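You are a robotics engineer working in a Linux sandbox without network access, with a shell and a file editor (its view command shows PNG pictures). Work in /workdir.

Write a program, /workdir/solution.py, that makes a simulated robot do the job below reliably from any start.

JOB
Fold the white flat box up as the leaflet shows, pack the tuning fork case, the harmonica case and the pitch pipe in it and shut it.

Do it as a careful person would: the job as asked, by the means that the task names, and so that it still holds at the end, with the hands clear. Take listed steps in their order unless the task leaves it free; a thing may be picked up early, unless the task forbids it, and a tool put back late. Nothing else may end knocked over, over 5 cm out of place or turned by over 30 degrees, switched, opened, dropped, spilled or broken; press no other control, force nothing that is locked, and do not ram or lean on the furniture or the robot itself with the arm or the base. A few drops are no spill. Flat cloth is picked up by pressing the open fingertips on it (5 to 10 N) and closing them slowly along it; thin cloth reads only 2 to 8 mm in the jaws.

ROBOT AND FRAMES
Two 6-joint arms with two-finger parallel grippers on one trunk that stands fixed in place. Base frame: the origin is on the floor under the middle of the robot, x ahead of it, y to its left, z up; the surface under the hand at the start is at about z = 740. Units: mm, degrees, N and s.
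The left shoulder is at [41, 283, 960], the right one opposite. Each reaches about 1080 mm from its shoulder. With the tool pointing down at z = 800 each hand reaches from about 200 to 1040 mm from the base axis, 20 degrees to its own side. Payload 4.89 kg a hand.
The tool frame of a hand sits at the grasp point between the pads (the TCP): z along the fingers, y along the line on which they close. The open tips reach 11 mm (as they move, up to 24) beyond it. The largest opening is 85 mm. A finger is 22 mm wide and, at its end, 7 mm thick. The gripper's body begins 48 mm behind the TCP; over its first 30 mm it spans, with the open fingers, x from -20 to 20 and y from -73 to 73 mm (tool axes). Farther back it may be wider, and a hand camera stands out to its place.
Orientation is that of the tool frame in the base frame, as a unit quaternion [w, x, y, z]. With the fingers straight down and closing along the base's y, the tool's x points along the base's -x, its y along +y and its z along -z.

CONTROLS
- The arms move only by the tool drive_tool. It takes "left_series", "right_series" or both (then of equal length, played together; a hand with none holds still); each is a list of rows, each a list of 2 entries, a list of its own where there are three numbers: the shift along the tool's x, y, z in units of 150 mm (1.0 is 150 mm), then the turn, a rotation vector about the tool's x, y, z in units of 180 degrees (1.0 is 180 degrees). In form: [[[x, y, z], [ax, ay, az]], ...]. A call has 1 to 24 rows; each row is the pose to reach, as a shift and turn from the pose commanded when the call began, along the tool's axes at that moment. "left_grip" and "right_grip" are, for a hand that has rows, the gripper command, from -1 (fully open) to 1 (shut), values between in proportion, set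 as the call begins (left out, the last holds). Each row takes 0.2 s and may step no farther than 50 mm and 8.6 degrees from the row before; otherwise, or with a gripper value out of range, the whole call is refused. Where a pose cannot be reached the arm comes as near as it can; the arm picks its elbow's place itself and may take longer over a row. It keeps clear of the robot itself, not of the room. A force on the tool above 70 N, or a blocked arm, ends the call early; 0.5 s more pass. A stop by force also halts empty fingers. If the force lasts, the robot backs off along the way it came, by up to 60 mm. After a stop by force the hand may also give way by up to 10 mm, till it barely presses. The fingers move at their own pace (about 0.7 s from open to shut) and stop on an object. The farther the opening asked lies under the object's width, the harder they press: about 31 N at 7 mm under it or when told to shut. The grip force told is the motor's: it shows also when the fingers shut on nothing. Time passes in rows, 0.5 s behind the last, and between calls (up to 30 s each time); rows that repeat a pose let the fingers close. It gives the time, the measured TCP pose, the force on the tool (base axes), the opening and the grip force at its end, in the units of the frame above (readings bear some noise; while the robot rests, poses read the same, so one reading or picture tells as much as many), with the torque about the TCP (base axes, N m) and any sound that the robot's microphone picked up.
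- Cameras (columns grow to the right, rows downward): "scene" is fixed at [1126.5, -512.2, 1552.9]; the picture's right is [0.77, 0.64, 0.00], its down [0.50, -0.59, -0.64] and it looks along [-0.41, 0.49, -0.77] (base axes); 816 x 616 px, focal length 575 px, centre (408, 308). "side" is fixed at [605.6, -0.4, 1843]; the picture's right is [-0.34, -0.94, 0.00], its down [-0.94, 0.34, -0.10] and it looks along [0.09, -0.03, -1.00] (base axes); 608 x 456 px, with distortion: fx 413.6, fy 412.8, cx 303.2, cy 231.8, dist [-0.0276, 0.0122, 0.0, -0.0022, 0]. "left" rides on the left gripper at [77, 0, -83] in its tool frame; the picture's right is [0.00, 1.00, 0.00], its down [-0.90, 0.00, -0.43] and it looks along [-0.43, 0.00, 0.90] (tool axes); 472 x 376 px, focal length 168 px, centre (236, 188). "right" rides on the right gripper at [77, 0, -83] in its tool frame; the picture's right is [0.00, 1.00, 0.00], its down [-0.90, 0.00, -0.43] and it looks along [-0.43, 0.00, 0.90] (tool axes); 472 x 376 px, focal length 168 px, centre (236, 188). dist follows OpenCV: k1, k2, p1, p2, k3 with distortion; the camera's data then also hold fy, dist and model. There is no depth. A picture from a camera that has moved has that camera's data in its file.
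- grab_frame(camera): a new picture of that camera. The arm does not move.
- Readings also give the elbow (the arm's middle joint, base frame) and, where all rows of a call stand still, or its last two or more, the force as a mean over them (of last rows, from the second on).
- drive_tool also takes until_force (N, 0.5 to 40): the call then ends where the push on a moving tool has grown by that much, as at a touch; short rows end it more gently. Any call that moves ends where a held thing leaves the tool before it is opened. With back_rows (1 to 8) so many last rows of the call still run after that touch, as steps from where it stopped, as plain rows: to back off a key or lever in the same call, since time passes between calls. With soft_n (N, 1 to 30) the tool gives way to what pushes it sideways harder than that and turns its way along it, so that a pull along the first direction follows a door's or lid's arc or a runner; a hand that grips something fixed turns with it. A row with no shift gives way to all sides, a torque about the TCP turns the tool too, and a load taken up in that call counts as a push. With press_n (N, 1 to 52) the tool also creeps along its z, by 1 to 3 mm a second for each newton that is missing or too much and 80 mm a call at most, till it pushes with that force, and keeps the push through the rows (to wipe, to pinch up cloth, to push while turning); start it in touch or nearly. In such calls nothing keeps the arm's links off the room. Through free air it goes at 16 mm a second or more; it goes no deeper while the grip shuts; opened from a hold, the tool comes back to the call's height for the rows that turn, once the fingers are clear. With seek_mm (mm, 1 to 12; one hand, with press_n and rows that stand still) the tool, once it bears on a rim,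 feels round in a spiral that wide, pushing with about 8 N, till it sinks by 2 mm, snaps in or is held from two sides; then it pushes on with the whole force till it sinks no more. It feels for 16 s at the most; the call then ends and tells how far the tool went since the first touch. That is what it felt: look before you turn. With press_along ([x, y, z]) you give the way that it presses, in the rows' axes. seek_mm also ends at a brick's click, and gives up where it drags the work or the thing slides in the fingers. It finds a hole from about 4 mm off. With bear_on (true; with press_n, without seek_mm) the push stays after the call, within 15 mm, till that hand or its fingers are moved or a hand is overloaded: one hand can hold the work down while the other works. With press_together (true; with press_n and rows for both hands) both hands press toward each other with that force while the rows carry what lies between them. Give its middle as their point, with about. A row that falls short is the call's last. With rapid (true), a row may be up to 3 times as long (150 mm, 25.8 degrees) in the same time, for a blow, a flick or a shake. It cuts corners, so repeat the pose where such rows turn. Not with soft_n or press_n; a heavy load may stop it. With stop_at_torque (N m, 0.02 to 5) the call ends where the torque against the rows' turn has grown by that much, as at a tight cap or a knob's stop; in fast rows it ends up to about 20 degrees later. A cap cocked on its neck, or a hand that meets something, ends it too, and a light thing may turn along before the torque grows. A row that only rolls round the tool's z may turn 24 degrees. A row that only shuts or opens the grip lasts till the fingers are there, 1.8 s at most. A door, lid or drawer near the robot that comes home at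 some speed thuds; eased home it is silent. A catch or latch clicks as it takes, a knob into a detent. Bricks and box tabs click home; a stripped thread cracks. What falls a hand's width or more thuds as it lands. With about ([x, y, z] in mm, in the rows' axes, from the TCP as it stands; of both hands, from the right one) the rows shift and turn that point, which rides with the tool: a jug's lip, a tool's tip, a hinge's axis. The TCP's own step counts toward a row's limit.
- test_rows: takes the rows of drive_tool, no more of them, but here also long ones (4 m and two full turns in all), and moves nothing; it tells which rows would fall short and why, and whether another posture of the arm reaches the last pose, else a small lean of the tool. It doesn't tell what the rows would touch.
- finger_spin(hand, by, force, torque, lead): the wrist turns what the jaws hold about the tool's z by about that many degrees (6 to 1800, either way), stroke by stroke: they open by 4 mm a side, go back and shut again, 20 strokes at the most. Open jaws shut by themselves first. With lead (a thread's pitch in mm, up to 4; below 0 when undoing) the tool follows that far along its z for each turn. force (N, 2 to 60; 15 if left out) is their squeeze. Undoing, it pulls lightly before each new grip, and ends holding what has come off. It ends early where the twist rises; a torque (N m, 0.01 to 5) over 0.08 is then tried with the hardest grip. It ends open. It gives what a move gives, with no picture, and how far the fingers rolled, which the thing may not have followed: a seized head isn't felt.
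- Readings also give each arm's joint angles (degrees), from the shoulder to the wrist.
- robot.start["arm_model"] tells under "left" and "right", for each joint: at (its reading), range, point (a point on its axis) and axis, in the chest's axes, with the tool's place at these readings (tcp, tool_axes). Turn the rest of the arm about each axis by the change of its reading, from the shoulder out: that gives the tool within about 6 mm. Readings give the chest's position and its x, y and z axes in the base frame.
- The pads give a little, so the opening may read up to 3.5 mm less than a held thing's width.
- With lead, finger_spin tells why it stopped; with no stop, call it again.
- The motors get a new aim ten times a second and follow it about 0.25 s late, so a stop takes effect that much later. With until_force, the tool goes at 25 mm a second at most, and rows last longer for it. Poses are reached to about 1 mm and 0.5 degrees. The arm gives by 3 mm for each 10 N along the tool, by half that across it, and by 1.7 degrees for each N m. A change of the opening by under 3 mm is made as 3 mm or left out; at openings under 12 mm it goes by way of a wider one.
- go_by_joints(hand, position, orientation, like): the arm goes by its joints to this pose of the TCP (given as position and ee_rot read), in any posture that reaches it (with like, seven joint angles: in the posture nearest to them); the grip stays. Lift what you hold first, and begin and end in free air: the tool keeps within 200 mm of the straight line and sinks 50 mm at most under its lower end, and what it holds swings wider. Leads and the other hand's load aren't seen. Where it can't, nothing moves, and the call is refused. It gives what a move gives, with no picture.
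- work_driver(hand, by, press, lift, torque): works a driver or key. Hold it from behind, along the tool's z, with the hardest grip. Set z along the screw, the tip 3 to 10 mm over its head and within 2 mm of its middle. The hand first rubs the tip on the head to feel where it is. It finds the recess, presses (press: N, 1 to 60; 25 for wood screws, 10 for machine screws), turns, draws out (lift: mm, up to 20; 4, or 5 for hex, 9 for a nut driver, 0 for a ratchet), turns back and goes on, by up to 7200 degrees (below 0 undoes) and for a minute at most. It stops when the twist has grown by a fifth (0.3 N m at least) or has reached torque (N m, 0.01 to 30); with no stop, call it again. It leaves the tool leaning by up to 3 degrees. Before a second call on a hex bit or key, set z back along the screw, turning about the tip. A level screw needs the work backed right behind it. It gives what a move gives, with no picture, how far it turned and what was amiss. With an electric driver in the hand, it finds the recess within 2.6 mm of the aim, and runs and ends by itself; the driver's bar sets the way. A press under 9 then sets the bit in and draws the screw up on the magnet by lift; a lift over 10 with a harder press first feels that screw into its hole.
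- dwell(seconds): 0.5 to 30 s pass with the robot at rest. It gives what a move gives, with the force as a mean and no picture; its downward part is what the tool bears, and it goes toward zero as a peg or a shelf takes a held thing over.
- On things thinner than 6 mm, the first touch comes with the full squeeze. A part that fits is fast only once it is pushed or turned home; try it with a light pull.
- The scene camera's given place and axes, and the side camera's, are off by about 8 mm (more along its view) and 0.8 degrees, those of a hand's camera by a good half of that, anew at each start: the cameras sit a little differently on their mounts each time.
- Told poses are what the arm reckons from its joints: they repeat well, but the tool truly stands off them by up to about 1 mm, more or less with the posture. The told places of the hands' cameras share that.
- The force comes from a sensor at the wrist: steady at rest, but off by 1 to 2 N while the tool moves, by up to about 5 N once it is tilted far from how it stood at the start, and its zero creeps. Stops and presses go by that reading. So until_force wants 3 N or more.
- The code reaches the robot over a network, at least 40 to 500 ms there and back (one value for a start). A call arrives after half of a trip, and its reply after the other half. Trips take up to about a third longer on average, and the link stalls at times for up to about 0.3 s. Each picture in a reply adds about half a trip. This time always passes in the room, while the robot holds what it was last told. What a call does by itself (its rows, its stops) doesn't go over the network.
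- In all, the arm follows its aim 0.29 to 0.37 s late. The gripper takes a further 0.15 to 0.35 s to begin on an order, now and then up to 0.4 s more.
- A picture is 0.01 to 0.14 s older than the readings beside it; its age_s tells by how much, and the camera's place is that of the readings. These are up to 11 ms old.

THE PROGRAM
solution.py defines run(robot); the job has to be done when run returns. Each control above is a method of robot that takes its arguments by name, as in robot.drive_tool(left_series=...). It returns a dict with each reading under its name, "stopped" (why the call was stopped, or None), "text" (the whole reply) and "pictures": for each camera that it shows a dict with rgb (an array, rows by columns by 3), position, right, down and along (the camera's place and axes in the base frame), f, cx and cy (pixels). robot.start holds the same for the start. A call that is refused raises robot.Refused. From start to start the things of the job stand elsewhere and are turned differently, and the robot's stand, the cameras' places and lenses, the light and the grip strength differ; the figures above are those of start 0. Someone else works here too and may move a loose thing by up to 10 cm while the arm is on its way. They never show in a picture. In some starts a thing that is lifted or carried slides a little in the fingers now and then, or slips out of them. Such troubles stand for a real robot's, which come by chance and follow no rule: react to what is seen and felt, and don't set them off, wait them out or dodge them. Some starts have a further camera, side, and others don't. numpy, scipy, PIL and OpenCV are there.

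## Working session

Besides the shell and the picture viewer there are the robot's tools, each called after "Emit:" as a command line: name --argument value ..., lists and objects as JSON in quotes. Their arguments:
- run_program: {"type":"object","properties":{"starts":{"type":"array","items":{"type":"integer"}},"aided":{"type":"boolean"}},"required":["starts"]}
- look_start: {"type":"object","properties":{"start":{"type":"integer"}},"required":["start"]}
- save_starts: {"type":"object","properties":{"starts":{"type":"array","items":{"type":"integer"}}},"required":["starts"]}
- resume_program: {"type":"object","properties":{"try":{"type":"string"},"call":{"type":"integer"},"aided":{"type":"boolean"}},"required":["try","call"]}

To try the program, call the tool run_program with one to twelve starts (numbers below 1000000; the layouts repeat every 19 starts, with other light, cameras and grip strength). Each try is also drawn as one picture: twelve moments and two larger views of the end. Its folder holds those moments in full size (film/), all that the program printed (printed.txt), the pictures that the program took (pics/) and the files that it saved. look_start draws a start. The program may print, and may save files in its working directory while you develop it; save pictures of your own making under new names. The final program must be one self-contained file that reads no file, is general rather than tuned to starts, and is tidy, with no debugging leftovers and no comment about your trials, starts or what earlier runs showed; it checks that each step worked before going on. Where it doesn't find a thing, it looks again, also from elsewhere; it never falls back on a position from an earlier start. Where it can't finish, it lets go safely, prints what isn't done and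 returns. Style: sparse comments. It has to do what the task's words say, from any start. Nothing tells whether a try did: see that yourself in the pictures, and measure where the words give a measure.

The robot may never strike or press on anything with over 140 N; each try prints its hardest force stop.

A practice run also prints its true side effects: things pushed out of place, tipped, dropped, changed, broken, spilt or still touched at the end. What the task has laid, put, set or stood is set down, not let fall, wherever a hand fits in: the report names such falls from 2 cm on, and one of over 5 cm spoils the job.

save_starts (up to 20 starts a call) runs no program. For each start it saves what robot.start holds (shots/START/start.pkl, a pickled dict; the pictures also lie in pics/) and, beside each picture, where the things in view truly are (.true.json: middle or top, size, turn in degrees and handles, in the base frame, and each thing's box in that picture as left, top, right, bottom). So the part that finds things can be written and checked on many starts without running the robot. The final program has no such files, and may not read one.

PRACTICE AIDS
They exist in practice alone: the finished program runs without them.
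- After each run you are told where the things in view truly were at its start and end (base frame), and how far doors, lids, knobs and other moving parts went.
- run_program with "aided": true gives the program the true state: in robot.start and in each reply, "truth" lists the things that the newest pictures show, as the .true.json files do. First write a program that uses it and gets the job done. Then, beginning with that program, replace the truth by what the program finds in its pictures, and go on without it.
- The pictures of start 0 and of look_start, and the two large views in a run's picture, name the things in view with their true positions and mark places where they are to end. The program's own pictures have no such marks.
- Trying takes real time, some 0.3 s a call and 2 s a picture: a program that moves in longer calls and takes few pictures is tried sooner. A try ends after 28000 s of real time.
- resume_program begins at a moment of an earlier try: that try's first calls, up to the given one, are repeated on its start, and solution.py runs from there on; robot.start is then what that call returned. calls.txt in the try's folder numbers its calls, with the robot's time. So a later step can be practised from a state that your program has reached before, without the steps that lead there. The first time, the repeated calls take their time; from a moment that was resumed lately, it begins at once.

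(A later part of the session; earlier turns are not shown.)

Emit:
run_program --starts '[512,513,514,515,516,517,518,521,522,527,529,530]' --aided false

```text
start 512: the program ran to its end; ended at 529 s after 283 calls; force stops 0; side effects: none; picture: runs/043_start512/film.png
truly, at the start (base frame, mm): white flat box middle [621.0, 124.0, 741.0], turned -165.0 degrees; tuning fork case middle [794.0, 427.0, 750.0], turned 116.0 degrees; white flat box inside top [622.0, 123.0, 743.0], turned -165.0 degrees; harmonica case middle [620.0, -300.0, 752.0], turned -79.0 degrees; pitch pipe middle [857.0, -231.0, 749.0], turned -31.0 degrees; white flat box left front ear middle [710.0, 260.0, 741.0], turned to -0.0 degrees (shut 90.0, open 0.0); white flat box lid flap middle [700.0, -167.0, 741.0], turned to 0.0 degrees (shut 90.0, open 0.0); white flat box inner wall middle [580.0, 279.0, 741.0], turned to 0.0 degrees (shut 90.0, open 0.0); white flat box wall top middle [587.0, 253.0, 741.0], turned to -0.0 degrees (shut 90.0, open 0.0); white flat box right lid wing middle [569.0, -107.0, 741.0], turned to 0.0 degrees (shut 90.0, open 0.0); white flat box front wall middle [594.0, 227.0, 741.0], turned to -0.0 degrees (shut 90.0, open 0.0); white flat box lid middle [675.0, -75.0, 741.0], turned to 0.0 degrees (shut 90.0, open 0.0); white flat box left side middle [738.0, 156.0, 741.0], turned to 0.0 degrees (shut 90.0, open 0.0); white flat box right back ear middle [532.0, -9.0, 741.0], turned to 0.0 degrees (shut 90.0, open 0.0); white flat box right front ear middle [477.0, 197.0, 741.0], turned to -0.0 degrees (shut 90.0, open 0.0); white flat box left lid wing middle [783.0, -49.0, 741.0], turned to 0.0 degrees (shut 90.0, open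 0.0)
truly, at the end (base frame, mm): white flat box middle [555.0, 77.0, 741.0], turned -180.0 degrees; white flat box inside top [555.0, 75.0, 743.0], turned -180.0 degrees; harmonica case middle [524.0, 102.0, 755.0], turned 0.0 degrees; pitch pipe middle [609.0, 74.0, 752.0], turned -6.0 degrees; white flat box wall top middle [555.0, 156.0, 790.0], turned to 87.7 degrees (shut 90.0, open 0.0); white flat box left front ear middle [622.0, 156.0, 766.0], turned to 89.6 degrees (shut 90.0, open 0.0); white flat box front wall middle [555.0, 159.0, 766.0], turned to 89.4 degrees (shut 90.0, open 0.0); white flat box inner wall middle [555.0, 152.0, 766.0], turned to 91.4 degrees (shut 90.0, open 0.0); white flat box lid flap middle [555.0, 147.0, 763.0], turned to 84.7 degrees (shut 90.0, open 0.0); white flat box right front ear middle [487.0, 155.0, 766.0], turned to 89.6 degrees (shut 90.0, open 0.0); white flat box lid middle [555.0, 70.0, 786.0], turned to 94.9 degrees (shut 90.0, open 0.0); white flat box left side middle [652.0, 77.0, 766.0], turned to 89.7 degrees (shut 90.0, open 0.0); white flat box left lid wing middle [647.0, 73.0, 768.0], turned to 89.5 degrees (shut 90.0, open 0.0); white flat box right side middle [459.0, 77.0, 766.0], turned to 90.0 degrees (shut 90.0, open 0.0); white flat box right lid wing middle [463.0, 72.0, 768.0], turned to 89.2 degrees (shut 90.0, open 0.0); white flat box back wall middle [555.0, -6.0, 766.0], turned to 87.5 degrees (shut 90.0, open 0.0)
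truly, parts that move: white flat box left front ear turns from 90 (shut) to 0 (open) degrees: -0 at the start, -76 to 145 on the way, 89.6 at the end; white flat box lid flap turns from 90 (shut) to 0 (open) degrees: 0 at the start, 0 to 113.8 on the way, 84.7 at the end; white flat box inner wall turns from 90 (shut) to 0 (open) degrees: 0 at the start, -2.9 to 108.7 on the way, 91.4 at the end; white flat box wall top turns from 90 (shut) to 0 (open) degrees: -0 at the start, -0.1 to 98.7 on the way, 87.7 at the end; white flat box right lid wing turns from 90 (shut) to 0 (open) degrees: 0 at the start, -0.1 to 172 on the way, 89.2 at the end; white flat box front wall turns from 90 (shut) to 0 (open) degrees: -0 at the start, -0 to 91.2 on the way, 89.4 at the end; white flat box lid turns from 90 (shut) to 0 (open) degrees: 0 at the start, -0.9 to 95 on the way, 94.9 at the end; white flat box left side turns from 90 (shut) to 0 (open) degrees: 0 at the start, 0 to 160.8 on the way, 89.7 at the end
The box is folded, packed and shut.

start 513: the program ran to its end; ended at 605 s after 290 calls; force stops 0; side effects: none; picture: runs/043_start513/film.png
truly, at the start (base frame, mm): white flat box middle [808.0, -11.0, 741.0], turned 2.0 degrees; tuning fork case middle [805.0, 409.0, 750.0], turned 58.0 degrees; white flat box inside top [808.0, -9.0, 743.0], turned 2.0 degrees; harmonica case middle [864.0, -349.0, 752.0], turned -27.0 degrees; pitch pipe middle [667.0, -214.0, 749.0], turned 57.0 degrees; white flat box left front ear middle [692.0, -123.0, 741.0], turned to -0.0 degrees (shut 90.0, open 0.0); white flat box left lid wing middle [689.0, 194.0, 741.0], turned to 0.0 degrees (shut 90.0, open 0.0); white flat box inner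 wall middle [815.0, -171.0, 741.0], turned to 0.0 degrees (shut 90.0, open 0.0); white flat box wall top middle [814.0, -144.0, 741.0], turned to -0.0 degrees (shut 90.0, open 0.0); white flat box front wall middle [813.0, -117.0, 741.0], turned to -0.0 degrees (shut 90.0, open 0.0); white flat box left side middle [688.0, -16.0, 741.0], turned to 0.0 degrees (shut 90.0, open 0.0); white flat box left back ear middle [683.0, 89.0, 741.0], turned to 0.0 degrees (shut 90.0, open 0.0); white flat box lid flap middle [796.0, 291.0, 741.0], turned to 0.0 degrees (shut 90.0, open 0.0); white flat box lid middle [800.0, 195.0, 741.0], turned to 0.0 degrees (shut 90.0, open 0.0); white flat box back wall middle [804.0, 95.0, 741.0], turned to -0.0 degrees (shut 90.0, open 0.0)
truly, at the end (base frame, mm): white flat box middle [706.0, -21.0, 741.0], turned 0.0 degrees; tuning fork case middle [693.0, 32.0, 753.0], turned 0.0 degrees; white flat box inside top [706.0, -19.0, 743.0], turned 0.0 degrees; harmonica case middle [676.0, -46.0, 755.0], turned 0.0 degrees; pitch pipe middle [760.0, -17.0, 752.0], turned 33.0 degrees; white flat box left front ear middle [640.0, -100.0, 765.0], turned to 89.6 degrees (shut 90.0, open 0.0); white flat box wall top middle [707.0, -100.0, 790.0], turned to 88.4 degrees (shut 90.0, open 0.0); white flat box front wall middle [707.0, -103.0, 766.0], turned to 89.4 degrees (shut 90.0, open 0.0); white flat box inner wall middle [707.0, -96.0, 766.0], turned to 90.7 degrees (shut 90.0, open 0.0); white flat box lid flap middle [707.0, -91.0, 763.0], turned to 84.7 degrees (shut 90.0, open 0.0); white flat box left back ear middle [637.0, 57.0, 765.0], turned to 89.4 degrees (shut 90.0, open 0.0); white flat box back wall middle [706.0,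 62.0, 766.0], turned to 87.5 degrees (shut 90.0, open 0.0); white flat box right front ear middle [774.0, -99.0, 766.0], turned to 89.6 degrees (shut 90.0, open 0.0); white flat box left side middle [610.0, -22.0, 766.0], turned to 90.2 degrees (shut 90.0, open 0.0); white flat box left lid wing middle [614.0, -17.0, 768.0], turned to 89.7 degrees (shut 90.0, open 0.0); white flat box lid middle [706.0, -14.0, 786.0], turned to 94.9 degrees (shut 90.0, open 0.0)
truly, parts that move: white flat box left front ear turns from 90 (shut) to 0 (open) degrees: -0 at the start, -78.1 to 147 on the way, 89.6 at the end; white flat box left lid wing turns from 90 (shut) to 0 (open) degrees: 0 at the start, -0.2 to 171.3 on the way, 89.7 at the end; white flat box inner wall turns from 90 (shut) to 0 (open) degrees: 0 at the start, 0 to 108.5 on the way, 90.7 at the end; white flat box wall top turns from 90 (shut) to 0 (open) degrees: -0 at the start, -0.1 to 98.6 on the way, 88.4 at the end; white flat box front wall turns from 90 (shut) to 0 (open) degrees: -0 at the start, -0 to 91.2 on the way, 89.4 at the end; white flat box left side turns from 90 (shut) to 0 (open) degrees: 0 at the start, -1.4 to 161.1 on the way, 90.2 at the end; white flat box left back ear turns from 90 (shut) to 0 (open) degrees: 0 at the start, -78.1 to 172 on the way, 89.4 at the end; white flat box lid flap turns from 90 (shut) to 0 (open) degrees: 0 at the start, 0 to 111.9 on the way, 84.7 at the end
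The box is folded, packed and shut.

start 514: the program ran to its end; ended at 537 s after 286 calls; force stops 0; side effects: none; picture: runs/043_start514/film.png
truly, at the start (base frame, mm): white flat box middle [793.0, -28.0, 741.0], turned 26.0 degrees; tuning fork case middle [794.0, 371.0, 750.0], turned 103.0 degrees; white flat box inside top [792.0, -26.0, 743.0], turned 26.0 degrees; harmonica case middle [737.0, -357.0, 752.0], turned 173.0 degrees; pitch pipe middle [1031.0, -286.0, 749.0], turned -126.0 degrees; white flat box left front ear middle [733.0, -178.0, 741.0], turned to -0.0 degrees (shut 90.0, open 0.0); white flat box left side middle [685.0, -82.0, 741.0], turned to 0.0 degrees (shut 90.0, open 0.0); white flat box lid flap middle [659.0, 243.0, 741.0], turned to 0.0 degrees (shut 90.0, open 0.0); white flat box left lid wing middle [601.0, 110.0, 741.0], turned to 0.0 degrees (shut 90.0, open 0.0); white flat box lid middle [701.0, 157.0, 741.0], turned to -0.0 degrees (shut 90.0, open 0.0); white flat box left back ear middle [638.0, 13.0, 741.0], turned to 0.0 degrees (shut 90.0, open 0.0); white flat box front wall middle [840.0, -123.0, 741.0], turned to -0.0 degrees (shut 90.0, open 0.0); white flat box wall top middle [852.0, -147.0, 741.0], turned to -0.0 degrees (shut 90.0, open 0.0); white flat box inner wall middle [864.0, -171.0, 741.0], turned to -0.0 degrees (shut 90.0, open 0.0); white flat box right lid wing middle [799.0, 209.0, 741.0], turned to 0.0 degrees (shut 90.0, open 0.0); white flat box back wall middle [746.0, 67.0, 741.0], turned to -0.0 degrees (shut 90.0, open 0.0)
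truly, at the end (base frame, mm): white flat box middle [716.0, -64.0, 741.0], turned -1.0 degrees; tuning fork case middle [703.0, -12.0, 753.0], turned 180.0 degrees; white flat box inside top [716.0, -62.0, 743.0], turned -1.0 degrees; harmonica case middle [683.0, -90.0, 755.0], turned 180.0 degrees; pitch pipe middle [770.0, -63.0, 752.0], turned -149.0 degrees; white flat box left front ear middle [648.0, -142.0, 765.0], turned to 89.6 degrees (shut 90.0, open 0.0); white flat box wall top middle [715.0, -142.0, 790.0], turned to 88.1 degrees (shut 90.0, open 0.0); white flat box front wall middle [715.0, -146.0, 766.0], turned to 89.4 degrees (shut 90.0, open 0.0); white flat box inner wall middle [715.0, -139.0, 766.0], turned to 91.0 degrees (shut 90.0, open 0.0); white flat box lid flap middle [715.0, -134.0, 763.0], turned to 84.7 degrees (shut 90.0, open 0.0); white flat box right front ear middle [782.0, -143.0, 766.0], turned to 89.6 degrees (shut 90.0, open 0.0); white flat box left side middle [619.0, -63.0, 766.0], turned to 90.1 degrees (shut 90.0, open 0.0); white flat box left lid wing middle [623.0, -58.0, 768.0], turned to 88.6 degrees (shut 90.0, open 0.0); white flat box lid middle [716.0, -57.0, 786.0], turned to 94.9 degrees (shut 90.0, open 0.0); white flat box left back ear middle [647.0, 15.0, 765.0], turned to 89.4 degrees (shut 90.0, open 0.0); white flat box back wall middle [717.0, 19.0, 766.0], turned to 87.5 degrees (shut 90.0, open 0.0)
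truly, parts that move: white flat box left front ear turns from 90 (shut) to 0 (open) degrees: -0 at the start, -78.5 to 145 on the way, 89.6 at the end; white flat box left side turns from 90 (shut) to 0 (open) degrees: 0 at the start, -0.3 to 161.2 on the way, 90.1 at the end; white flat box lid flap turns from 90 (shut) to 0 (open) degrees: 0 at the start, 0 to 112.8 on the way, 84.7 at the end; white flat box left lid wing turns from 90 (shut) to 0 (open) degrees: 0 at the start, 0 to 170.7 on the way, 88.6 at the end; white flat box lid turns from 90 (shut) to 0 (open) degrees: -0 at the start, -0.7 to 95 on the way, 94.9 at the end; white flat box left back ear turns from 90 (shut) to 0 (open) degrees: 0 at the start, -78.4 to 172 on the way, 89.4 at the end; white flat box front wall turns from 90 (shut) to 0 (open) degrees: -0 at the start, -0 to 91.2 on the way, 89.4 at the end; white flat box wall top turns from 90 (shut) to 0 (open) degrees: -0 at the start, -0.1 to 98.7 on the way, 88.1 at the end
The box is folded, packed and shut.

start 515: the program ran to its end; ended at 522 s after 275 calls; force stops 0; side effects: none; picture: runs/043_start515/film.png
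truly, at the start (base frame, mm): white flat box middle [616.0, 74.0, 741.0], turned 179.0 degrees; tuning fork case middle [705.0, 345.0, 750.0], turned 167.0 degrees; white flat box inside top [616.0, 72.0, 743.0], turned 179.0 degrees; harmonica case middle [853.0, -453.0, 752.0], turned 176.0 degrees; pitch pipe middle [597.0, -407.0, 749.0], turned 2.0 degrees; white flat box right front ear middle [497.0, 183.0, 741.0], turned to -0.0 degrees (shut 90.0, open 0.0); white flat box lid flap middle [611.0, -229.0, 741.0], turned to 0.0 degrees (shut 90.0, open 0.0); white flat box inner wall middle [618.0, 234.0, 741.0], turned to 0.0 degrees (shut 90.0, open 0.0); white flat box wall top middle [618.0, 207.0, 741.0], turned to -0.0 degrees (shut 90.0, open 0.0); white flat box front wall middle [618.0, 179.0, 741.0], turned to -0.0 degrees (shut 90.0, open 0.0); white flat box right side middle [495.0, 75.0, 741.0], turned to 0.0 degrees (shut 90.0, open 0.0); white flat box lid middle [613.0, -133.0, 741.0], turned to 0.0 degrees (shut 90.0, open 0.0); white flat box right lid wing middle [502.0, -134.0, 741.0], turned to 0.0 degrees (shut 90.0, open 0.0); white flat box left lid wing middle [723.0, -138.0, 741.0], turned to 0.0 degrees (shut 90.0, open 0.0); white flat box left front ear middle [738.0, 179.0, 741.0], turned to -0.0 degrees (shut 90.0, open 0.0); white flat box right back ear middle [494.0, -30.0, 741.0], turned to 0.0 degrees (shut 90.0, open 0.0)
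truly, at the end (base frame, mm): white flat box middle [555.0, 74.0, 741.0], turned -180.0 degrees; tuning fork case middle [542.0, 21.0, 753.0], turned -180.0 degrees; white flat box inside top [555.0, 72.0, 743.0], turned -180.0 degrees; harmonica case middle [522.0, 99.0, 755.0], turned -180.0 degrees; pitch pipe middle [608.0, 72.0, 752.0], turned 28.0 degrees; white flat box wall top middle [555.0, 152.0, 790.0], turned to 88.8 degrees (shut 90.0, open 0.0); white flat box left front ear middle [622.0, 152.0, 766.0], turned to 89.6 degrees (shut 90.0, open 0.0); white flat box front wall middle [555.0, 155.0, 766.0], turned to 89.4 degrees (shut 90.0, open 0.0); white flat box inner wall middle [555.0, 148.0, 766.0], turned to 90.3 degrees (shut 90.0, open 0.0); white flat box lid flap middle [555.0, 144.0, 763.0], turned to 84.7 degrees (shut 90.0, open 0.0); white flat box right front ear middle [488.0, 152.0, 766.0], turned to 89.6 degrees (shut 90.0, open 0.0); white flat box lid middle [555.0, 67.0, 786.0], turned to 94.9 degrees (shut 90.0, open 0.0); white flat box left side middle [652.0, 74.0, 766.0], turned to 89.7 degrees (shut 90.0, open 0.0); white flat box left lid wing middle [647.0, 69.0, 768.0], turned to 89.9 degrees (shut 90.0, open 0.0); white flat box right side middle [459.0, 73.0, 766.0], turned to 90.0 degrees (shut 90.0, open 0.0); white flat box right lid wing middle [463.0, 68.0, 768.0], turned to 89.7 degrees (shut 90.0, open 0.0)
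truly, parts that move: white flat box right front ear turns from 90 (shut) to 0 (open) degrees: -0 at the start, -78.6 to 144.9 on the way, 89.6 at the end; white flat box lid flap turns from 90 (shut) to 0 (open) degrees: 0 at the start, 0 to 112.2 on the way, 84.7 at the end; white flat box inner wall turns from 90 (shut) to 0 (open) degrees: 0 at the start, -1.7 to 107.2 on the way, 90.3 at the end; white flat box wall top turns from 90 (shut) to 0 (open) degrees: -0 at the start, -0.1 to 98.5 on the way, 88.8 at the end; white flat box front wall turns from 90 (shut) to 0 (open) degrees: -0 at the start, -0 to 91.1 on the way, 89.4 at the end; white flat box right side turns from 90 (shut) to 0 (open) degrees: 0 at the start, -1.7 to 161.2 on the way, 90 at the end; white flat box lid turns from 90 (shut) to 0 (open) degrees: 0 at the start, -0.8 to 95 on the way, 94.9 at the end; white flat box right lid wing turns from 90 (shut) to 0 (open) degrees: 0 at the start, -0.2 to 172 on the way, 89.7 at the end
The box is folded, packed and shut.

start 516: the program ran to its end; ended at 569 s after 280 calls; force stops 0; side effects: none; picture: runs/043_start516/film.png
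truly, at the start (base frame, mm): white flat box middle [706.0, -64.0, 741.0], turned 24.0 degrees; tuning fork case middle [860.0, 431.0, 750.0], turned -72.0 degrees; white flat box inside top [705.0, -63.0, 743.0], turned 24.0 degrees; harmonica case middle [747.0, -302.0, 752.0], turned 59.0 degrees; pitch pipe middle [854.0, -306.0, 749.0], turned 55.0 degrees; white flat box left front ear middle [639.0, -211.0, 741.0], turned to -0.0 degrees (shut 90.0, open 0.0); white flat box lid middle [622.0, 125.0, 741.0], turned to -0.0 degrees (shut 90.0, open 0.0); white flat box left side middle [595.0, -113.0, 741.0], turned to 0.0 degrees (shut 90.0, open 0.0); white flat box right lid wing middle [722.0, 172.0, 741.0], turned to 0.0 degrees (shut 90.0, open 0.0); white flat box lid flap middle [583.0, 212.0, 741.0], turned to 0.0 degrees (shut 90.0, open 0.0); white flat box back wall middle [663.0, 33.0, 741.0], turned to -0.0 degrees (shut 90.0, open 0.0); white flat box left lid wing middle [520.0, 83.0, 741.0], turned to 0.0 degrees (shut 90.0, open 0.0); white flat box right back ear middle [773.0, 81.0, 741.0], turned to 0.0 degrees (shut 90.0, open 0.0); white flat box wall top middle [759.0, -186.0, 741.0], turned to -0.0 degrees (shut 90.0, open 0.0); white flat box front wall middle [748.0, -161.0, 741.0], turned to -0.0 degrees (shut 90.0, open 0.0); white flat box inner wall middle [770.0, -210.0, 741.0], turned to -0.0 degrees (shut 90.0, open 0.0)
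truly, at the end (base frame, mm): white flat box middle [662.0, -65.0, 741.0], turned 0.0 degrees; tuning fork case middle [648.0, -12.0, 753.0], turned 0.0 degrees; white flat box inside top [662.0, -63.0, 743.0], turned 0.0 degrees; harmonica case middle [631.0, -90.0, 755.0], turned 0.0 degrees; pitch pipe middle [716.0, -62.0, 752.0], turned 30.0 degrees; white flat box wall top middle [662.0, -143.0, 790.0], turned to 88.9 degrees (shut 90.0, open 0.0); white flat box left front ear middle [594.0, -143.0, 765.0], turned to 89.6 degrees (shut 90.0, open 0.0); white flat box front wall middle [662.0, -147.0, 766.0], turned to 89.4 degrees (shut 90.0, open 0.0); white flat box inner wall middle [662.0, -139.0, 766.0], turned to 90.3 degrees (shut 90.0, open 0.0); white flat box lid flap middle [662.0, -135.0, 763.0], turned to 84.7 degrees (shut 90.0, open 0.0); white flat box right front ear middle [729.0, -143.0, 766.0], turned to 89.6 degrees (shut 90.0, open 0.0); white flat box lid middle [662.0, -58.0, 786.0], turned to 94.9 degrees (shut 90.0, open 0.0); white flat box left side middle [565.0, -65.0, 766.0], turned to 90.1 degrees (shut 90.0, open 0.0); white flat box left lid wing middle [570.0, -60.0, 768.0], turned to 90.0 degrees (shut 90.0, open 0.0); white flat box right side middle [758.0, -65.0, 766.0], turned to 89.8 degrees (shut 90.0, open 0.0); white flat box right lid wing middle [753.0, -60.0, 768.0], turned to 90.5 degrees (shut 90.0, open 0.0)
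truly, parts that move: white flat box left front ear turns from 90 (shut) to 0 (open) degrees: -0 at the start, -78.5 to 147 on the way, 89.6 at the end; white flat box lid turns from 90 (shut) to 0 (open) degrees: -0 at the start, -0.8 to 95 on the way, 94.9 at the end; white flat box left side turns from 90 (shut) to 0 (open) degrees: 0 at the start, -0.6 to 161.2 on the way, 90.1 at the end; white flat box right lid wing turns from 90 (shut) to 0 (open) degrees: 0 at the start, 0 to 172 on the way, 90.5 at the end; white flat box lid flap turns from 90 (shut) to 0 (open) degrees: 0 at the start, 0 to 112.6 on the way, 84.7 at the end; white flat box back wall turns from 90 (shut) to 0 (open) degrees: -0 at the start, -0.1 to 90.6 on the way, 87.5 at the end; white flat box left lid wing turns from 90 (shut) to 0 (open) degrees: 0 at the start, -0.1 to 172 on the way, 90 at the end; white flat box right back ear turns from 90 (shut) to 0 (open) degrees: 0 at the start, -71.9 to 172 on the way, 89.4 at the end
The box is folded, packed and shut.

start 517: the program ran to its end; ended at 519 s after 281 calls; force stops 0; side effects: none; picture: runs/043_start517/film.png
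truly, at the start (base frame, mm): white flat box middle [682.0, -114.0, 741.0], turned 15.0 degrees; tuning fork case middle [608.0, 295.0, 750.0], turned 20.0 degrees; white flat box inside top [681.0, -112.0, 743.0], turned 15.0 degrees; harmonica case middle [605.0, -416.0, 752.0], turned -155.0 degrees; pitch pipe middle [792.0, -398.0, 749.0], turned -47.0 degrees; white flat box left lid wing middle [522.0, 61.0, 741.0], turned to 0.0 degrees (shut 90.0, open 0.0); white flat box lid middle [630.0, 86.0, 741.0], turned to 0.0 degrees (shut 90.0, open 0.0); white flat box lid flap middle [605.0, 179.0, 741.0], turned to 0.0 degrees (shut 90.0, open 0.0); white flat box left back ear middle [539.0, -43.0, 741.0], turned to 0.0 degrees (shut 90.0, open 0.0); white flat box back wall middle [655.0, -12.0, 741.0], turned to -0.0 degrees (shut 90.0, open 0.0); white flat box right lid wing middle [736.0, 117.0, 741.0], turned to 0.0 degrees (shut 90.0, open 0.0); white flat box right back ear middle [772.0, 19.0, 741.0], turned to 0.0 degrees (shut 90.0, open 0.0); white flat box left side middle [565.0, -144.0, 741.0], turned to 0.0 degrees (shut 90.0, open 0.0); white flat box left front ear middle [593.0, -248.0, 741.0], turned to -0.0 degrees (shut 90.0, open 0.0); white flat box inner wall middle [723.0, -269.0, 741.0], turned to 0.0 degrees (shut 90.0, open 0.0); white flat box wall top middle [716.0, -243.0, 741.0], turned to -0.0 degrees (shut 90.0, open 0.0)
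truly, at the end (base frame, mm): white flat box middle [610.0, -79.0, 741.0], turned 0.0 degrees; tuning fork case middle [597.0, -25.0, 753.0], turned 0.0 degrees; white flat box inside top [610.0, -77.0, 743.0], turned 0.0 degrees; harmonica case middle [578.0, -104.0, 755.0], turned 180.0 degrees; pitch pipe middle [663.0, -76.0, 752.0], turned -72.0 degrees; white flat box wall top middle [610.0, -158.0, 790.0], turned to 88.3 degrees (shut 90.0, open 0.0); white flat box front wall middle [610.0, -161.0, 766.0], turned to 89.4 degrees (shut 90.0, open 0.0); white flat box inner wall middle [610.0, -154.0, 766.0], turned to 90.8 degrees (shut 90.0, open 0.0); white flat box left front ear middle [543.0, -158.0, 765.0], turned to 89.6 degrees (shut 90.0, open 0.0); white flat box lid flap middle [610.0, -149.0, 763.0], turned to 84.7 degrees (shut 90.0, open 0.0); white flat box right front ear middle [677.0, -158.0, 766.0], turned to 89.6 degrees (shut 90.0, open 0.0); white flat box lid middle [610.0, -72.0, 786.0], turned to 94.9 degrees (shut 90.0, open 0.0); white flat box left side middle [514.0, -79.0, 766.0], turned to 90.2 degrees (shut 90.0, open 0.0); white flat box left lid wing middle [518.0, -74.0, 768.0], turned to 89.6 degrees (shut 90.0, open 0.0); white flat box right side middle [707.0, -79.0, 766.0], turned to 89.8 degrees (shut 90.0, open 0.0); white flat box right lid wing middle [702.0, -74.0, 768.0], turned to 90.0 degrees (shut 90.0, open 0.0)
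truly, parts that move: white flat box left lid wing turns from 90 (shut) to 0 (open) degrees: 0 at the start, 0 to 172 on the way, 89.6 at the end; white flat box lid turns from 90 (shut) to 0 (open) degrees: 0 at the start, -0.9 to 95 on the way, 94.9 at the end; white flat box lid flap turns from 90 (shut) to 0 (open) degrees: 0 at the start, 0 to 112.4 on the way, 84.7 at the end; white flat box left back ear turns from 90 (shut) to 0 (open) degrees: 0 at the start, -78.3 to 172 on the way, 89.4 at the end; white flat box back wall turns from 90 (shut) to 0 (open) degrees: -0 at the start, -0.1 to 90.6 on the way, 87.5 at the end; white flat box right lid wing turns from 90 (shut) to 0 (open) degrees: 0 at the start, 0 to 172 on the way, 90 at the end; white flat box right back ear turns from 90 (shut) to 0 (open) degrees: 0 at the start, -73.7 to 172 on the way, 89.4 at the end; white flat box left side turns from 90 (shut) to 0 (open) degrees: 0 at the start, -1 to 161.1 on the way, 90.2 at the end
The box is folded, packed and shut.

start 518: the program ran to its end; ended at 596 s after 310 calls; force stops 1, the hardest at 70 N; side effects: none; picture: runs/043_start518/film.png
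truly, at the start (base frame, mm): white flat box middle [784.0, 138.0, 741.0], turned 124.0 degrees; tuning fork case middle [601.0, 315.0, 750.0], turned 117.0 degrees; white flat box inside top [782.0, 137.0, 743.0], turned 124.0 degrees; harmonica case middle [644.0, -291.0, 752.0], turned -151.0 degrees; pitch pipe middle [845.0, -280.0, 749.0], turned -23.0 degrees; white flat box left lid wing middle [673.0, -71.0, 741.0], turned to 0.0 degrees (shut 90.0, open 0.0); white flat box lid flap middle [534.0, -33.0, 741.0], turned to 0.0 degrees (shut 90.0, open 0.0); white flat box right back ear middle [629.0, 178.0, 741.0], turned to 0.0 degrees (shut 90.0, open 0.0); white flat box right lid wing middle [549.0, 111.0, 741.0], turned to 0.0 degrees (shut 90.0, open 0.0); white flat box lid middle [613.0, 22.0, 741.0], turned to 0.0 degrees (shut 90.0, open 0.0); white flat box right side middle [716.0, 237.0, 741.0], turned to 0.0 degrees (shut 90.0, open 0.0); white flat box back wall middle [696.0, 78.0, 741.0], turned to -0.0 degrees (shut 90.0, open 0.0); white flat box left back ear middle [765.0, -21.0, 741.0], turned to 0.0 degrees (shut 90.0, open 0.0); white flat box right front ear middle [805.0, 298.0, 741.0], turned to -0.0 degrees (shut 90.0, open 0.0); white flat box front wall middle [871.0, 197.0, 741.0], turned to -0.0 degrees (shut 90.0, open 0.0); white flat box wall top middle [894.0, 213.0, 741.0], turned to -0.0 degrees (shut 90.0, open 0.0)
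truly, at the end (base frame, mm): white flat box middle [607.0, 80.0, 741.0], turned -179.0 degrees; tuning fork case middle [595.0, 29.0, 753.0], turned -179.0 degrees; white flat box inside top [607.0, 78.0, 743.0], turned -179.0 degrees; harmonica case middle [575.0, 105.0, 755.0], turned -179.0 degrees; pitch pipe middle [661.0, 79.0, 752.0], turned 4.0 degrees; white flat box wall top middle [605.0, 159.0, 790.0], turned to 88.0 degrees (shut 90.0, open 0.0); white flat box front wall middle [605.0, 162.0, 766.0], turned to 89.4 degrees (shut 90.0, open 0.0); white flat box inner wall middle [605.0, 155.0, 766.0], turned to 91.2 degrees (shut 90.0, open 0.0); white flat box lid flap middle [605.0, 150.0, 763.0], turned to 84.7 degrees (shut 90.0, open 0.0); white flat box left front ear middle [673.0, 160.0, 766.0], turned to 89.6 degrees (shut 90.0, open 0.0); white flat box lid middle [607.0, 73.0, 786.0], turned to 94.9 degrees (shut 90.0, open 0.0); white flat box right side middle [510.0, 78.0, 766.0], turned to 89.8 degrees (shut 90.0, open 0.0); white flat box left side middle [703.0, 82.0, 766.0], turned to 89.7 degrees (shut 90.0, open 0.0); white flat box right lid wing middle [515.0, 73.0, 768.0], turned to 89.4 degrees (shut 90.0, open 0.0); white flat box left lid wing middle [699.0, 77.0, 768.0], turned to 90.2 degrees (shut 90.0, open 0.0); white flat box back wall middle [609.0, -3.0, 766.0], turned to 87.5 degrees (shut 90.0, open 0.0)
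truly, parts that move: white flat box left lid wing turns from 90 (shut) to 0 (open) degrees: 0 at the start, 0 to 172 on the way, 90.2 at the end; white flat box lid flap turns from 90 (shut) to 0 (open) degrees: 0 at the start, 0 to 113 on the way, 84.7 at the end; white flat box right back ear turns from 90 (shut) to 0 (open) degrees: 0 at the start, -78.9 to 172 on the way, 89.4 at the end; white flat box right lid wing turns from 90 (shut) to 0 (open) degrees: 0 at the start, 0 to 172 on the way, 89.4 at the end; white flat box lid turns from 90 (shut) to 0 (open) degrees: 0 at the start, -0.9 to 95 on the way, 94.9 at the end; white flat box right side turns from 90 (shut) to 0 (open) degrees: 0 at the start, -1.3 to 161.4 on the way, 89.8 at the end; white flat box back wall turns from 90 (shut) to 0 (open) degrees: -0 at the start, -0.1 to 90.7 on the way, 87.5 at the end; white flat box left back ear turns from 90 (shut) to 0 (open) degrees: 0 at the start, -75.7 to 172 on the way, 89.4 at the end
The box is folded, packed and shut.

start 521: the program ran to its end; ended at 518 s after 282 calls; force stops 0; side effects: none; picture: runs/043_start521/film.png
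truly, at the start (base frame, mm): white flat box middle [752.0, 59.0, 741.0], turned 50.0 degrees; tuning fork case middle [702.0, 476.0, 750.0], turned -24.0 degrees; white flat box inside top [751.0, 60.0, 743.0], turned 50.0 degrees; harmonica case middle [621.0, -311.0, 752.0], turned 69.0 degrees; pitch pipe middle [931.0, -316.0, 749.0], turned 90.0 degrees; white flat box lid middle [594.0, 191.0, 741.0], turned to -0.0 degrees (shut 90.0, open 0.0); white flat box back wall middle [671.0, 127.0, 741.0], turned to -0.0 degrees (shut 90.0, open 0.0); white flat box right lid wing middle [662.0, 278.0, 741.0], turned to 0.0 degrees (shut 90.0, open 0.0); white flat box right back ear middle [749.0, 219.0, 741.0], turned to 0.0 degrees (shut 90.0, open 0.0); white flat box lid flap middle [520.0, 253.0, 741.0], turned to 0.0 degrees (shut 90.0, open 0.0); white flat box left lid wing middle [521.0, 109.0, 741.0], turned to 0.0 degrees (shut 90.0, open 0.0); white flat box left back ear middle [594.0, 34.0, 741.0], turned to 0.0 degrees (shut 90.0, open 0.0); white flat box left front ear middle [757.0, -102.0, 741.0], turned to -0.0 degrees (shut 90.0, open 0.0); white flat box right side middle [829.0, 152.0, 741.0], turned to 0.0 degrees (shut 90.0, open 0.0); white flat box left side middle [675.0, -33.0, 741.0], turned to 0.0 degrees (shut 90.0, open 0.0); white flat box front wall middle [833.0, -9.0, 741.0], turned to -0.0 degrees (shut 90.0, open 0.0)
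truly, at the end (base frame, mm): white flat box middle [660.0, -21.0, 741.0], turned -2.0 degrees; tuning fork case middle [650.0, 32.0, 753.0], turned -1.0 degrees; white flat box inside top [660.0, -19.0, 743.0], turned -2.0 degrees; harmonica case middle [630.0, -47.0, 755.0], turned -1.0 degrees; pitch pipe middle [715.0, -20.0, 752.0], turned 65.0 degrees; white flat box wall top middle [658.0, -99.0, 790.0], turned to 87.9 degrees (shut 90.0, open 0.0); white flat box left front ear middle [591.0, -97.0, 765.0], turned to 89.6 degrees (shut 90.0, open 0.0); white flat box front wall middle [658.0, -103.0, 766.0], turned to 89.4 degrees (shut 90.0, open 0.0); white flat box inner wall middle [658.0, -96.0, 766.0], turned to 91.3 degrees (shut 90.0, open 0.0); white flat box lid flap middle [658.0, -91.0, 763.0], turned to 84.7 degrees (shut 90.0, open 0.0); white flat box right front ear middle [725.0, -101.0, 766.0], turned to 89.6 degrees (shut 90.0, open 0.0); white flat box left back ear middle [593.0, 59.0, 765.0], turned to 89.5 degrees (shut 90.0, open 0.0); white flat box back wall middle [663.0, 62.0, 766.0], turned to 87.5 degrees (shut 90.0, open 0.0); white flat box right back ear middle [732.0, 56.0, 766.0], turned to 89.4 degrees (shut 90.0, open 0.0); white flat box lid middle [661.0, -14.0, 786.0], turned to 94.9 degrees (shut 90.0, open 0.0); white flat box left side middle [564.0, -18.0, 766.0], turned to 90.4 degrees (shut 90.0, open 0.0)
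truly, parts that move: white flat box lid turns from 90 (shut) to 0 (open) degrees: -0 at the start, -0.9 to 95 on the way, 94.9 at the end; white flat box back wall turns from 90 (shut) to 0 (open) degrees: -0 at the start, -0.1 to 90.6 on the way, 87.5 at the end; white flat box right lid wing turns from 90 (shut) to 0 (open) degrees: 0 at the start, 0 to 171.7 on the way, 89.1 at the end; white flat box right back ear turns from 90 (shut) to 0 (open) degrees: 0 at the start, -69.7 to 172 on the way, 89.4 at the end; white flat box lid flap turns from 90 (shut) to 0 (open) degrees: 0 at the start, 0 to 113.8 on the way, 84.7 at the end; white flat box left lid wing turns from 90 (shut) to 0 (open) degrees: 0 at the start, 0 to 172 on the way, 89.3 at the end; white flat box left back ear turns from 90 (shut) to 0 (open) degrees: 0 at the start, -78.3 to 172 on the way, 89.5 at the end; white flat box left front ear turns from 90 (shut) to 0 (open) degrees: -0 at the start, -78.4 to 144.5 on the way, 89.6 at the end
The box is folded, packed and shut.

start 522: the program ran to its end; ended at 517 s after 281 calls; force stops 0; side effects: none; picture: runs/043_start522/film.png
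truly, at the start (base frame, mm): white flat box middle [789.0, 48.0, 741.0], turned 13.0 degrees; tuning fork case middle [644.0, 455.0, 750.0], turned -6.0 degrees; white flat box inside top [789.0, 49.0, 743.0], turned 13.0 degrees; harmonica case middle [750.0, -268.0, 752.0], turned -18.0 degrees; pitch pipe middle [562.0, -186.0, 749.0], turned 150.0 degrees; white flat box lid flap middle [720.0, 342.0, 741.0], turned to 0.0 degrees (shut 90.0, open 0.0); white flat box lid middle [742.0, 249.0, 741.0], turned to 0.0 degrees (shut 90.0, open 0.0); white flat box left lid wing middle [634.0, 226.0, 741.0], turned to 0.0 degrees (shut 90.0, open 0.0); white flat box right lid wing middle [849.0, 277.0, 741.0], turned to 0.0 degrees (shut 90.0, open 0.0); white flat box back wall middle [765.0, 151.0, 741.0], turned to -0.0 degrees (shut 90.0, open 0.0); white flat box left back ear middle [648.0, 123.0, 741.0], turned to 0.0 degrees (shut 90.0, open 0.0); white flat box right back ear middle [883.0, 178.0, 741.0], turned to 0.0 degrees (shut 90.0, open 0.0); white flat box left side middle [672.0, 20.0, 741.0], turned to 0.0 degrees (shut 90.0, open 0.0); white flat box right side middle [907.0, 75.0, 741.0], turned to 0.0 degrees (shut 90.0, open 0.0); white flat box left front ear middle [697.0, -84.0, 741.0], turned to -0.0 degrees (shut 90.0, open 0.0); flat box leaflet middle [1077.0, 214.0, 873.0], turned -84.0 degrees
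truly, at the end (base frame, mm): white flat box middle [608.0, -15.0, 741.0], turned 1.0 degrees; tuning fork case middle [594.0, 37.0, 753.0], turned 1.0 degrees; white flat box inside top [608.0, -13.0, 743.0], turned 1.0 degrees; harmonica case middle [577.0, -42.0, 755.0], turned 1.0 degrees; pitch pipe middle [662.0, -13.0, 752.0], turned 125.0 degrees; white flat box wall top middle [610.0, -94.0, 790.0], turned to 87.6 degrees (shut 90.0, open 0.0); white flat box front wall middle [610.0, -97.0, 766.0], turned to 89.4 degrees (shut 90.0, open 0.0); white flat box inner wall middle [610.0, -90.0, 766.0], turned to 91.6 degrees (shut 90.0, open 0.0); white flat box left front ear middle [542.0, -94.0, 765.0], turned to 89.6 degrees (shut 90.0, open 0.0); white flat box lid flap middle [609.0, -85.0, 763.0], turned to 84.7 degrees (shut 90.0, open 0.0); white flat box right front ear middle [677.0, -93.0, 766.0], turned to 89.6 degrees (shut 90.0, open 0.0); white flat box back wall middle [607.0, 68.0, 766.0], turned to 87.5 degrees (shut 90.0, open 0.0); white flat box left back ear middle [538.0, 62.0, 765.0], turned to 89.4 degrees (shut 90.0, open 0.0); white flat box right back ear middle [677.0, 64.0, 766.0], turned to 89.5 degrees (shut 90.0, open 0.0); white flat box lid middle [608.0, -8.0, 786.0], turned to 94.9 degrees (shut 90.0, open 0.0); white flat box left side middle [512.0, -16.0, 766.0], turned to 90.3 degrees (shut 90.0, open 0.0)
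truly, parts that move: white flat box lid flap turns from 90 (shut) to 0 (open) degrees: 0 at the start, 0 to 112.5 on the way, 84.7 at the end; white flat box lid turns from 90 (shut) to 0 (open) degrees: 0 at the start, -0.9 to 95 on the way, 94.9 at the end; white flat box left lid wing turns from 90 (shut) to 0 (open) degrees: 0 at the start, -0.2 to 172 on the way, 89.3 at the end; white flat box right lid wing turns from 90 (shut) to 0 (open) degrees: 0 at the start, 0 to 172 on the way, 89.9 at the end; white flat box back wall turns from 90 (shut) to 0 (open) degrees: -0 at the start, -0.1 to 90.6 on the way, 87.5 at the end; white flat box left back ear turns from 90 (shut) to 0 (open) degrees: 0 at the start, -78.6 to 172 on the way, 89.4 at the end; white flat box right back ear turns from 90 (shut) to 0 (open) degrees: 0 at the start, -75.4 to 172 on the way, 89.5 at the end; white flat box left side turns from 90 (shut) to 0 (open) degrees: 0 at the start, -1.4 to 161.2 on the way, 90.3 at the end
The box is folded, packed and shut.

start 527: the program ran to its end; ended at 514 s after 286 calls; force stops 0; side effects: none; picture: runs/043_start527/film.png
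truly, at the start (base frame, mm): white flat box middle [728.0, -148.0, 741.0], turned 33.0 degrees; tuning fork case middle [697.0, 410.0, 750.0], turned -81.0 degrees; white flat box inside top [727.0, -146.0, 743.0], turned 33.0 degrees; harmonica case middle [692.0, -453.0, 752.0], turned -82.0 degrees; pitch pipe middle [859.0, -472.0, 749.0], turned 59.0 degrees; white flat box right lid wing middle [706.0, 88.0, 741.0], turned to 0.0 degrees (shut 90.0, open 0.0); white flat box lid flap middle [563.0, 106.0, 741.0], turned to 0.0 degrees (shut 90.0, open 0.0); white flat box lid middle [615.0, 25.0, 741.0], turned to 0.0 degrees (shut 90.0, open 0.0); white flat box right back ear middle [772.0, 6.0, 741.0], turned to 0.0 degrees (shut 90.0, open 0.0); white flat box back wall middle [670.0, -59.0, 741.0], turned to -0.0 degrees (shut 90.0, open 0.0); white flat box left lid wing middle [521.0, -32.0, 741.0], turned to 0.0 degrees (shut 90.0, open 0.0); white flat box left side middle [627.0, -213.0, 741.0], turned to 0.0 degrees (shut 90.0, open 0.0); white flat box left front ear middle [686.0, -303.0, 741.0], turned to -0.0 degrees (shut 90.0, open 0.0); white flat box right side middle [829.0, -82.0, 741.0], turned to 0.0 degrees (shut 90.0, open 0.0); white flat box left back ear middle [570.0, -125.0, 741.0], turned to 0.0 degrees (shut 90.0, open 0.0); white flat box front wall middle [786.0, -236.0, 741.0], turned to -0.0 degrees (shut 90.0, open 0.0)
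truly, at the end (base frame, mm): white flat box middle [609.0, -83.0, 741.0], turned 0.0 degrees; white flat box inside top [609.0, -82.0, 743.0], turned 0.0 degrees; harmonica case middle [579.0, -109.0, 755.0], turned 1.0 degrees; pitch pipe middle [664.0, -81.0, 752.0], turned 33.0 degrees; white flat box wall top middle [610.0, -162.0, 790.0], turned to 88.5 degrees (shut 90.0, open 0.0); white flat box front wall middle [610.0, -165.0, 766.0], turned to 89.4 degrees (shut 90.0, open 0.0); white flat box inner wall middle [610.0, -158.0, 766.0], turned to 90.6 degrees (shut 90.0, open 0.0); white flat box left front ear middle [543.0, -162.0, 765.0], turned to 89.6 degrees (shut 90.0, open 0.0); white flat box lid flap middle [610.0, -153.0, 763.0], turned to 84.7 degrees (shut 90.0, open 0.0); white flat box right front ear middle [677.0, -161.0, 765.0], turned to 89.6 degrees (shut 90.0, open 0.0); white flat box lid middle [609.0, -76.0, 786.0], turned to 94.9 degrees (shut 90.0, open 0.0); white flat box left side middle [513.0, -84.0, 766.0], turned to 90.2 degrees (shut 90.0, open 0.0); white flat box left lid wing middle [517.0, -79.0, 768.0], turned to 89.3 degrees (shut 90.0, open 0.0); white flat box right side middle [706.0, -83.0, 766.0], turned to 90.1 degrees (shut 90.0, open 0.0); white flat box right lid wing middle [702.0, -78.0, 768.0], turned to 89.6 degrees (shut 90.0, open 0.0); white flat box back wall middle [609.0, -1.0, 766.0], turned to 87.5 degrees (shut 90.0, open 0.0)
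truly, parts that move: white flat box right lid wing turns from 90 (shut) to 0 (open) degrees: 0 at the start, 0 to 172 on the way, 89.6 at the end; white flat box lid flap turns from 90 (shut) to 0 (open) degrees: 0 at the start, -0.1 to 112 on the way, 84.7 at the end; white flat box lid turns from 90 (shut) to 0 (open) degrees: 0 at the start, -0.8 to 95 on the way, 94.9 at the end; white flat box right back ear turns from 90 (shut) to 0 (open) degrees: 0 at the start, -75.1 to 172 on the way, 89.4 at the end; white flat box back wall turns from 90 (shut) to 0 (open) degrees: -0 at the start, -0.1 to 90.6 on the way, 87.5 at the end; white flat box left lid wing turns from 90 (shut) to 0 (open) degrees: 0 at the start, 0 to 172 on the way, 89.3 at the end; white flat box left side turns from 90 (shut) to 0 (open) degrees: 0 at the start, -0.8 to 161 on the way, 90.2 at the end; white flat box left front ear turns from 90 (shut) to 0 (open) degrees: -0 at the start, -77.9 to 144.8 on the way, 89.6 at the end
The box is folded, packed and shut.

start 529: the program ran to its end; ended at 642 s after 294 calls; force stops 0; side effects: none; picture: runs/043_start529/film.png
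truly, at the start (base frame, mm): white flat box middle [692.0, 88.0, 741.0], turned -158.0 degrees; tuning fork case middle [834.0, 394.0, 750.0], turned 114.0 degrees; white flat box inside top [693.0, 87.0, 743.0], turned -158.0 degrees; harmonica case middle [972.0, -353.0, 752.0], turned -104.0 degrees; pitch pipe middle [803.0, -354.0, 749.0], turned 147.0 degrees; white flat box inner wall middle [631.0, 236.0, 741.0], turned to 0.0 degrees (shut 90.0, open 0.0); white flat box wall top middle [641.0, 212.0, 741.0], turned to -0.0 degrees (shut 90.0, open 0.0); white flat box front wall middle [652.0, 186.0, 741.0], turned to -0.0 degrees (shut 90.0, open 0.0); white flat box right lid wing middle [670.0, -147.0, 741.0], turned to 0.0 degrees (shut 90.0, open 0.0); white flat box right front ear middle [540.0, 142.0, 741.0], turned to -0.0 degrees (shut 90.0, open 0.0); white flat box left front ear middle [762.0, 234.0, 741.0], turned to -0.0 degrees (shut 90.0, open 0.0); white flat box lid flap middle [807.0, -191.0, 741.0], turned to 0.0 degrees (shut 90.0, open 0.0); white flat box right side middle [580.0, 42.0, 741.0], turned to 0.0 degrees (shut 90.0, open 0.0); white flat box right back ear middle [621.0, -55.0, 741.0], turned to 0.0 degrees (shut 90.0, open 0.0); white flat box left side middle [804.0, 134.0, 741.0], turned to 0.0 degrees (shut 90.0, open 0.0); white flat box lid middle [771.0, -102.0, 741.0], turned to 0.0 degrees (shut 90.0, open 0.0)
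truly, at the end (base frame, mm): white flat box middle [664.0, 82.0, 741.0], turned -179.0 degrees; tuning fork case middle [651.0, 29.0, 753.0], turned -179.0 degrees; white flat box inside top [664.0, 80.0, 743.0], turned -179.0 degrees; harmonica case middle [631.0, 107.0, 755.0], turned -180.0 degrees; pitch pipe middle [717.0, 82.0, 752.0], turned 173.0 degrees; white flat box wall top middle [662.0, 160.0, 790.0], turned to 88.1 degrees (shut 90.0, open 0.0); white flat box right front ear middle [595.0, 159.0, 765.0], turned to 89.6 degrees (shut 90.0, open 0.0); white flat box front wall middle [662.0, 164.0, 766.0], turned to 89.4 degrees (shut 90.0, open 0.0); white flat box inner wall middle [662.0, 156.0, 766.0], turned to 91.0 degrees (shut 90.0, open 0.0); white flat box lid flap middle [662.0, 152.0, 763.0], turned to 84.8 degrees (shut 90.0, open 0.0); white flat box left front ear middle [729.0, 161.0, 765.0], turned to 89.6 degrees (shut 90.0, open 0.0); white flat box lid middle [664.0, 75.0, 786.0], turned to 94.9 degrees (shut 90.0, open 0.0); white flat box right side middle [567.0, 80.0, 766.0], turned to 90.5 degrees (shut 90.0, open 0.0); white flat box right lid wing middle [572.0, 75.0, 768.0], turned to 90.4 degrees (shut 90.0, open 0.0); white flat box left side middle [760.0, 83.0, 766.0], turned to 90.5 degrees (shut 90.0, open 0.0); white flat box left lid wing middle [755.0, 79.0, 768.0], turned to 91.0 degrees (shut 90.0, open 0.0)
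truly, parts that move: white flat box inner wall turns from 90 (shut) to 0 (open) degrees: 0 at the start, 0 to 108.2 on the way, 91 at the end; white flat box wall top turns from 90 (shut) to 0 (open) degrees: -0 at the start, -0.1 to 98.9 on the way, 88.1 at the end; white flat box front wall turns from 90 (shut) to 0 (open) degrees: -0 at the start, -0 to 91.1 on the way, 89.4 at the end; white flat box right lid wing turns from 90 (shut) to 0 (open) degrees: 0 at the start, 0 to 172 on the way, 90.4 at the end; white flat box right front ear turns from 90 (shut) to 0 (open) degrees: -0 at the start, -78.7 to 146.5 on the way, 89.6 at the end; white flat box left front ear turns from 90 (shut) to 0 (open) degrees: -0 at the start, -73.7 to 145.5 on the way, 89.6 at the end; white flat box lid flap turns from 90 (shut) to 0 (open) degrees: 0 at the start, 0 to 113.4 on the way, 84.8 at the end; white flat box right side turns from 90 (shut) to 0 (open) degrees: 0 at the start, -0.1 to 161.2 on the way, 90.5 at the end
The box is folded, packed and shut.

start 530: the program ran to its end; ended at 558 s after 316 calls; force stops 0; side effects: none; picture: runs/043_start530/film.png
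truly, at the start (base frame, mm): white flat box middle [839.0, -138.0, 741.0], turned 30.0 degrees; tuning fork case middle [830.0, 258.0, 750.0], turned 172.0 degrees; white flat box inside top [838.0, -137.0, 743.0], turned 30.0 degrees; harmonica case middle [712.0, -384.0, 752.0], turned 68.0 degrees; pitch pipe middle [805.0, -430.0, 749.0], turned 140.0 degrees; white flat box lid flap middle [688.0, 124.0, 741.0], turned to 0.0 degrees (shut 90.0, open 0.0); white flat box lid middle [736.0, 41.0, 741.0], turned to 0.0 degrees (shut 90.0, open 0.0); white flat box left lid wing middle [638.0, -12.0, 741.0], turned to 0.0 degrees (shut 90.0, open 0.0); white flat box right lid wing middle [830.0, 98.0, 741.0], turned to 0.0 degrees (shut 90.0, open 0.0); white flat box back wall middle [786.0, -46.0, 741.0], turned to -0.0 degrees (shut 90.0, open 0.0); white flat box left back ear middle [682.0, -107.0, 741.0], turned to 0.0 degrees (shut 90.0, open 0.0); white flat box right back ear middle [890.0, 13.0, 741.0], turned to 0.0 degrees (shut 90.0, open 0.0); white flat box left front ear middle [788.0, -291.0, 741.0], turned to -0.0 degrees (shut 90.0, open 0.0); white flat box left side middle [734.0, -198.0, 741.0], turned to 0.0 degrees (shut 90.0, open 0.0); white flat box right side middle [943.0, -78.0, 741.0], turned to 0.0 degrees (shut 90.0, open 0.0); white flat box inner wall middle [918.0, -277.0, 741.0], turned to 0.0 degrees (shut 90.0, open 0.0)
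truly, at the end (base frame, mm): white flat box middle [708.0, -83.0, 741.0], turned -1.0 degrees; tuning fork case middle [694.0, -29.0, 753.0], turned 179.0 degrees; white flat box inside top [708.0, -82.0, 743.0], turned -1.0 degrees; harmonica case middle [681.0, -107.0, 755.0], turned -1.0 degrees; pitch pipe middle [761.0, -80.0, 752.0], turned 114.0 degrees; white flat box left front ear middle [640.0, -161.0, 766.0], turned to 89.6 degrees (shut 90.0, open 0.0); white flat box wall top middle [707.0, -162.0, 790.0], turned to 89.6 degrees (shut 90.0, open 0.0); white flat box front wall middle [707.0, -165.0, 766.0], turned to 89.4 degrees (shut 90.0, open 0.0); white flat box inner wall middle [707.0, -158.0, 766.0], turned to 89.6 degrees (shut 90.0, open 0.0); white flat box lid flap middle [707.0, -153.0, 763.0], turned to 84.7 degrees (shut 90.0, open 0.0); white flat box right front ear middle [774.0, -163.0, 766.0], turned to 89.6 degrees (shut 90.0, open 0.0); white flat box left side middle [611.0, -82.0, 766.0], turned to 89.9 degrees (shut 90.0, open 0.0); white flat box left lid wing middle [616.0, -77.0, 768.0], turned to 89.0 degrees (shut 90.0, open 0.0); white flat box lid middle [708.0, -76.0, 786.0], turned to 94.9 degrees (shut 90.0, open 0.0); white flat box right lid wing middle [800.0, -80.0, 768.0], turned to 89.6 degrees (shut 90.0, open 0.0); white flat box right side middle [805.0, -85.0, 766.0], turned to 89.7 degrees (shut 90.0, open 0.0)
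truly, parts that move: white flat box lid flap turns from 90 (shut) to 0 (open) degrees: 0 at the start, -0.1 to 111.2 on the way, 84.7 at the end; white flat box lid turns from 90 (shut) to 0 (open) degrees: 0 at the start, -0.8 to 95 on the way, 94.9 at the end; white flat box left lid wing turns from 90 (shut) to 0 (open) degrees: 0 at the start, 0 to 172 on the way, 89 at the end; white flat box right lid wing turns from 90 (shut) to 0 (open) degrees: 0 at the start, 0 to 172 on the way, 89.6 at the end; white flat box back wall turns from 90 (shut) to 0 (open) degrees: -0 at the start, -0.1 to 90.6 on the way, 87.5 at the end; white flat box left back ear turns from 90 (shut) to 0 (open) degrees: 0 at the start, -78.7 to 172 on the way, 89.4 at the end; white flat box right back ear turns from 90 (shut) to 0 (open) degrees: 0 at the start, -71.4 to 172 on the way, 89.5 at the end; white flat box left front ear turns from 90 (shut) to 0 (open) degrees: -0 at the start, -78.7 to 145.9 on the way, 89.6 at the end
The box is folded, packed and shut.
```

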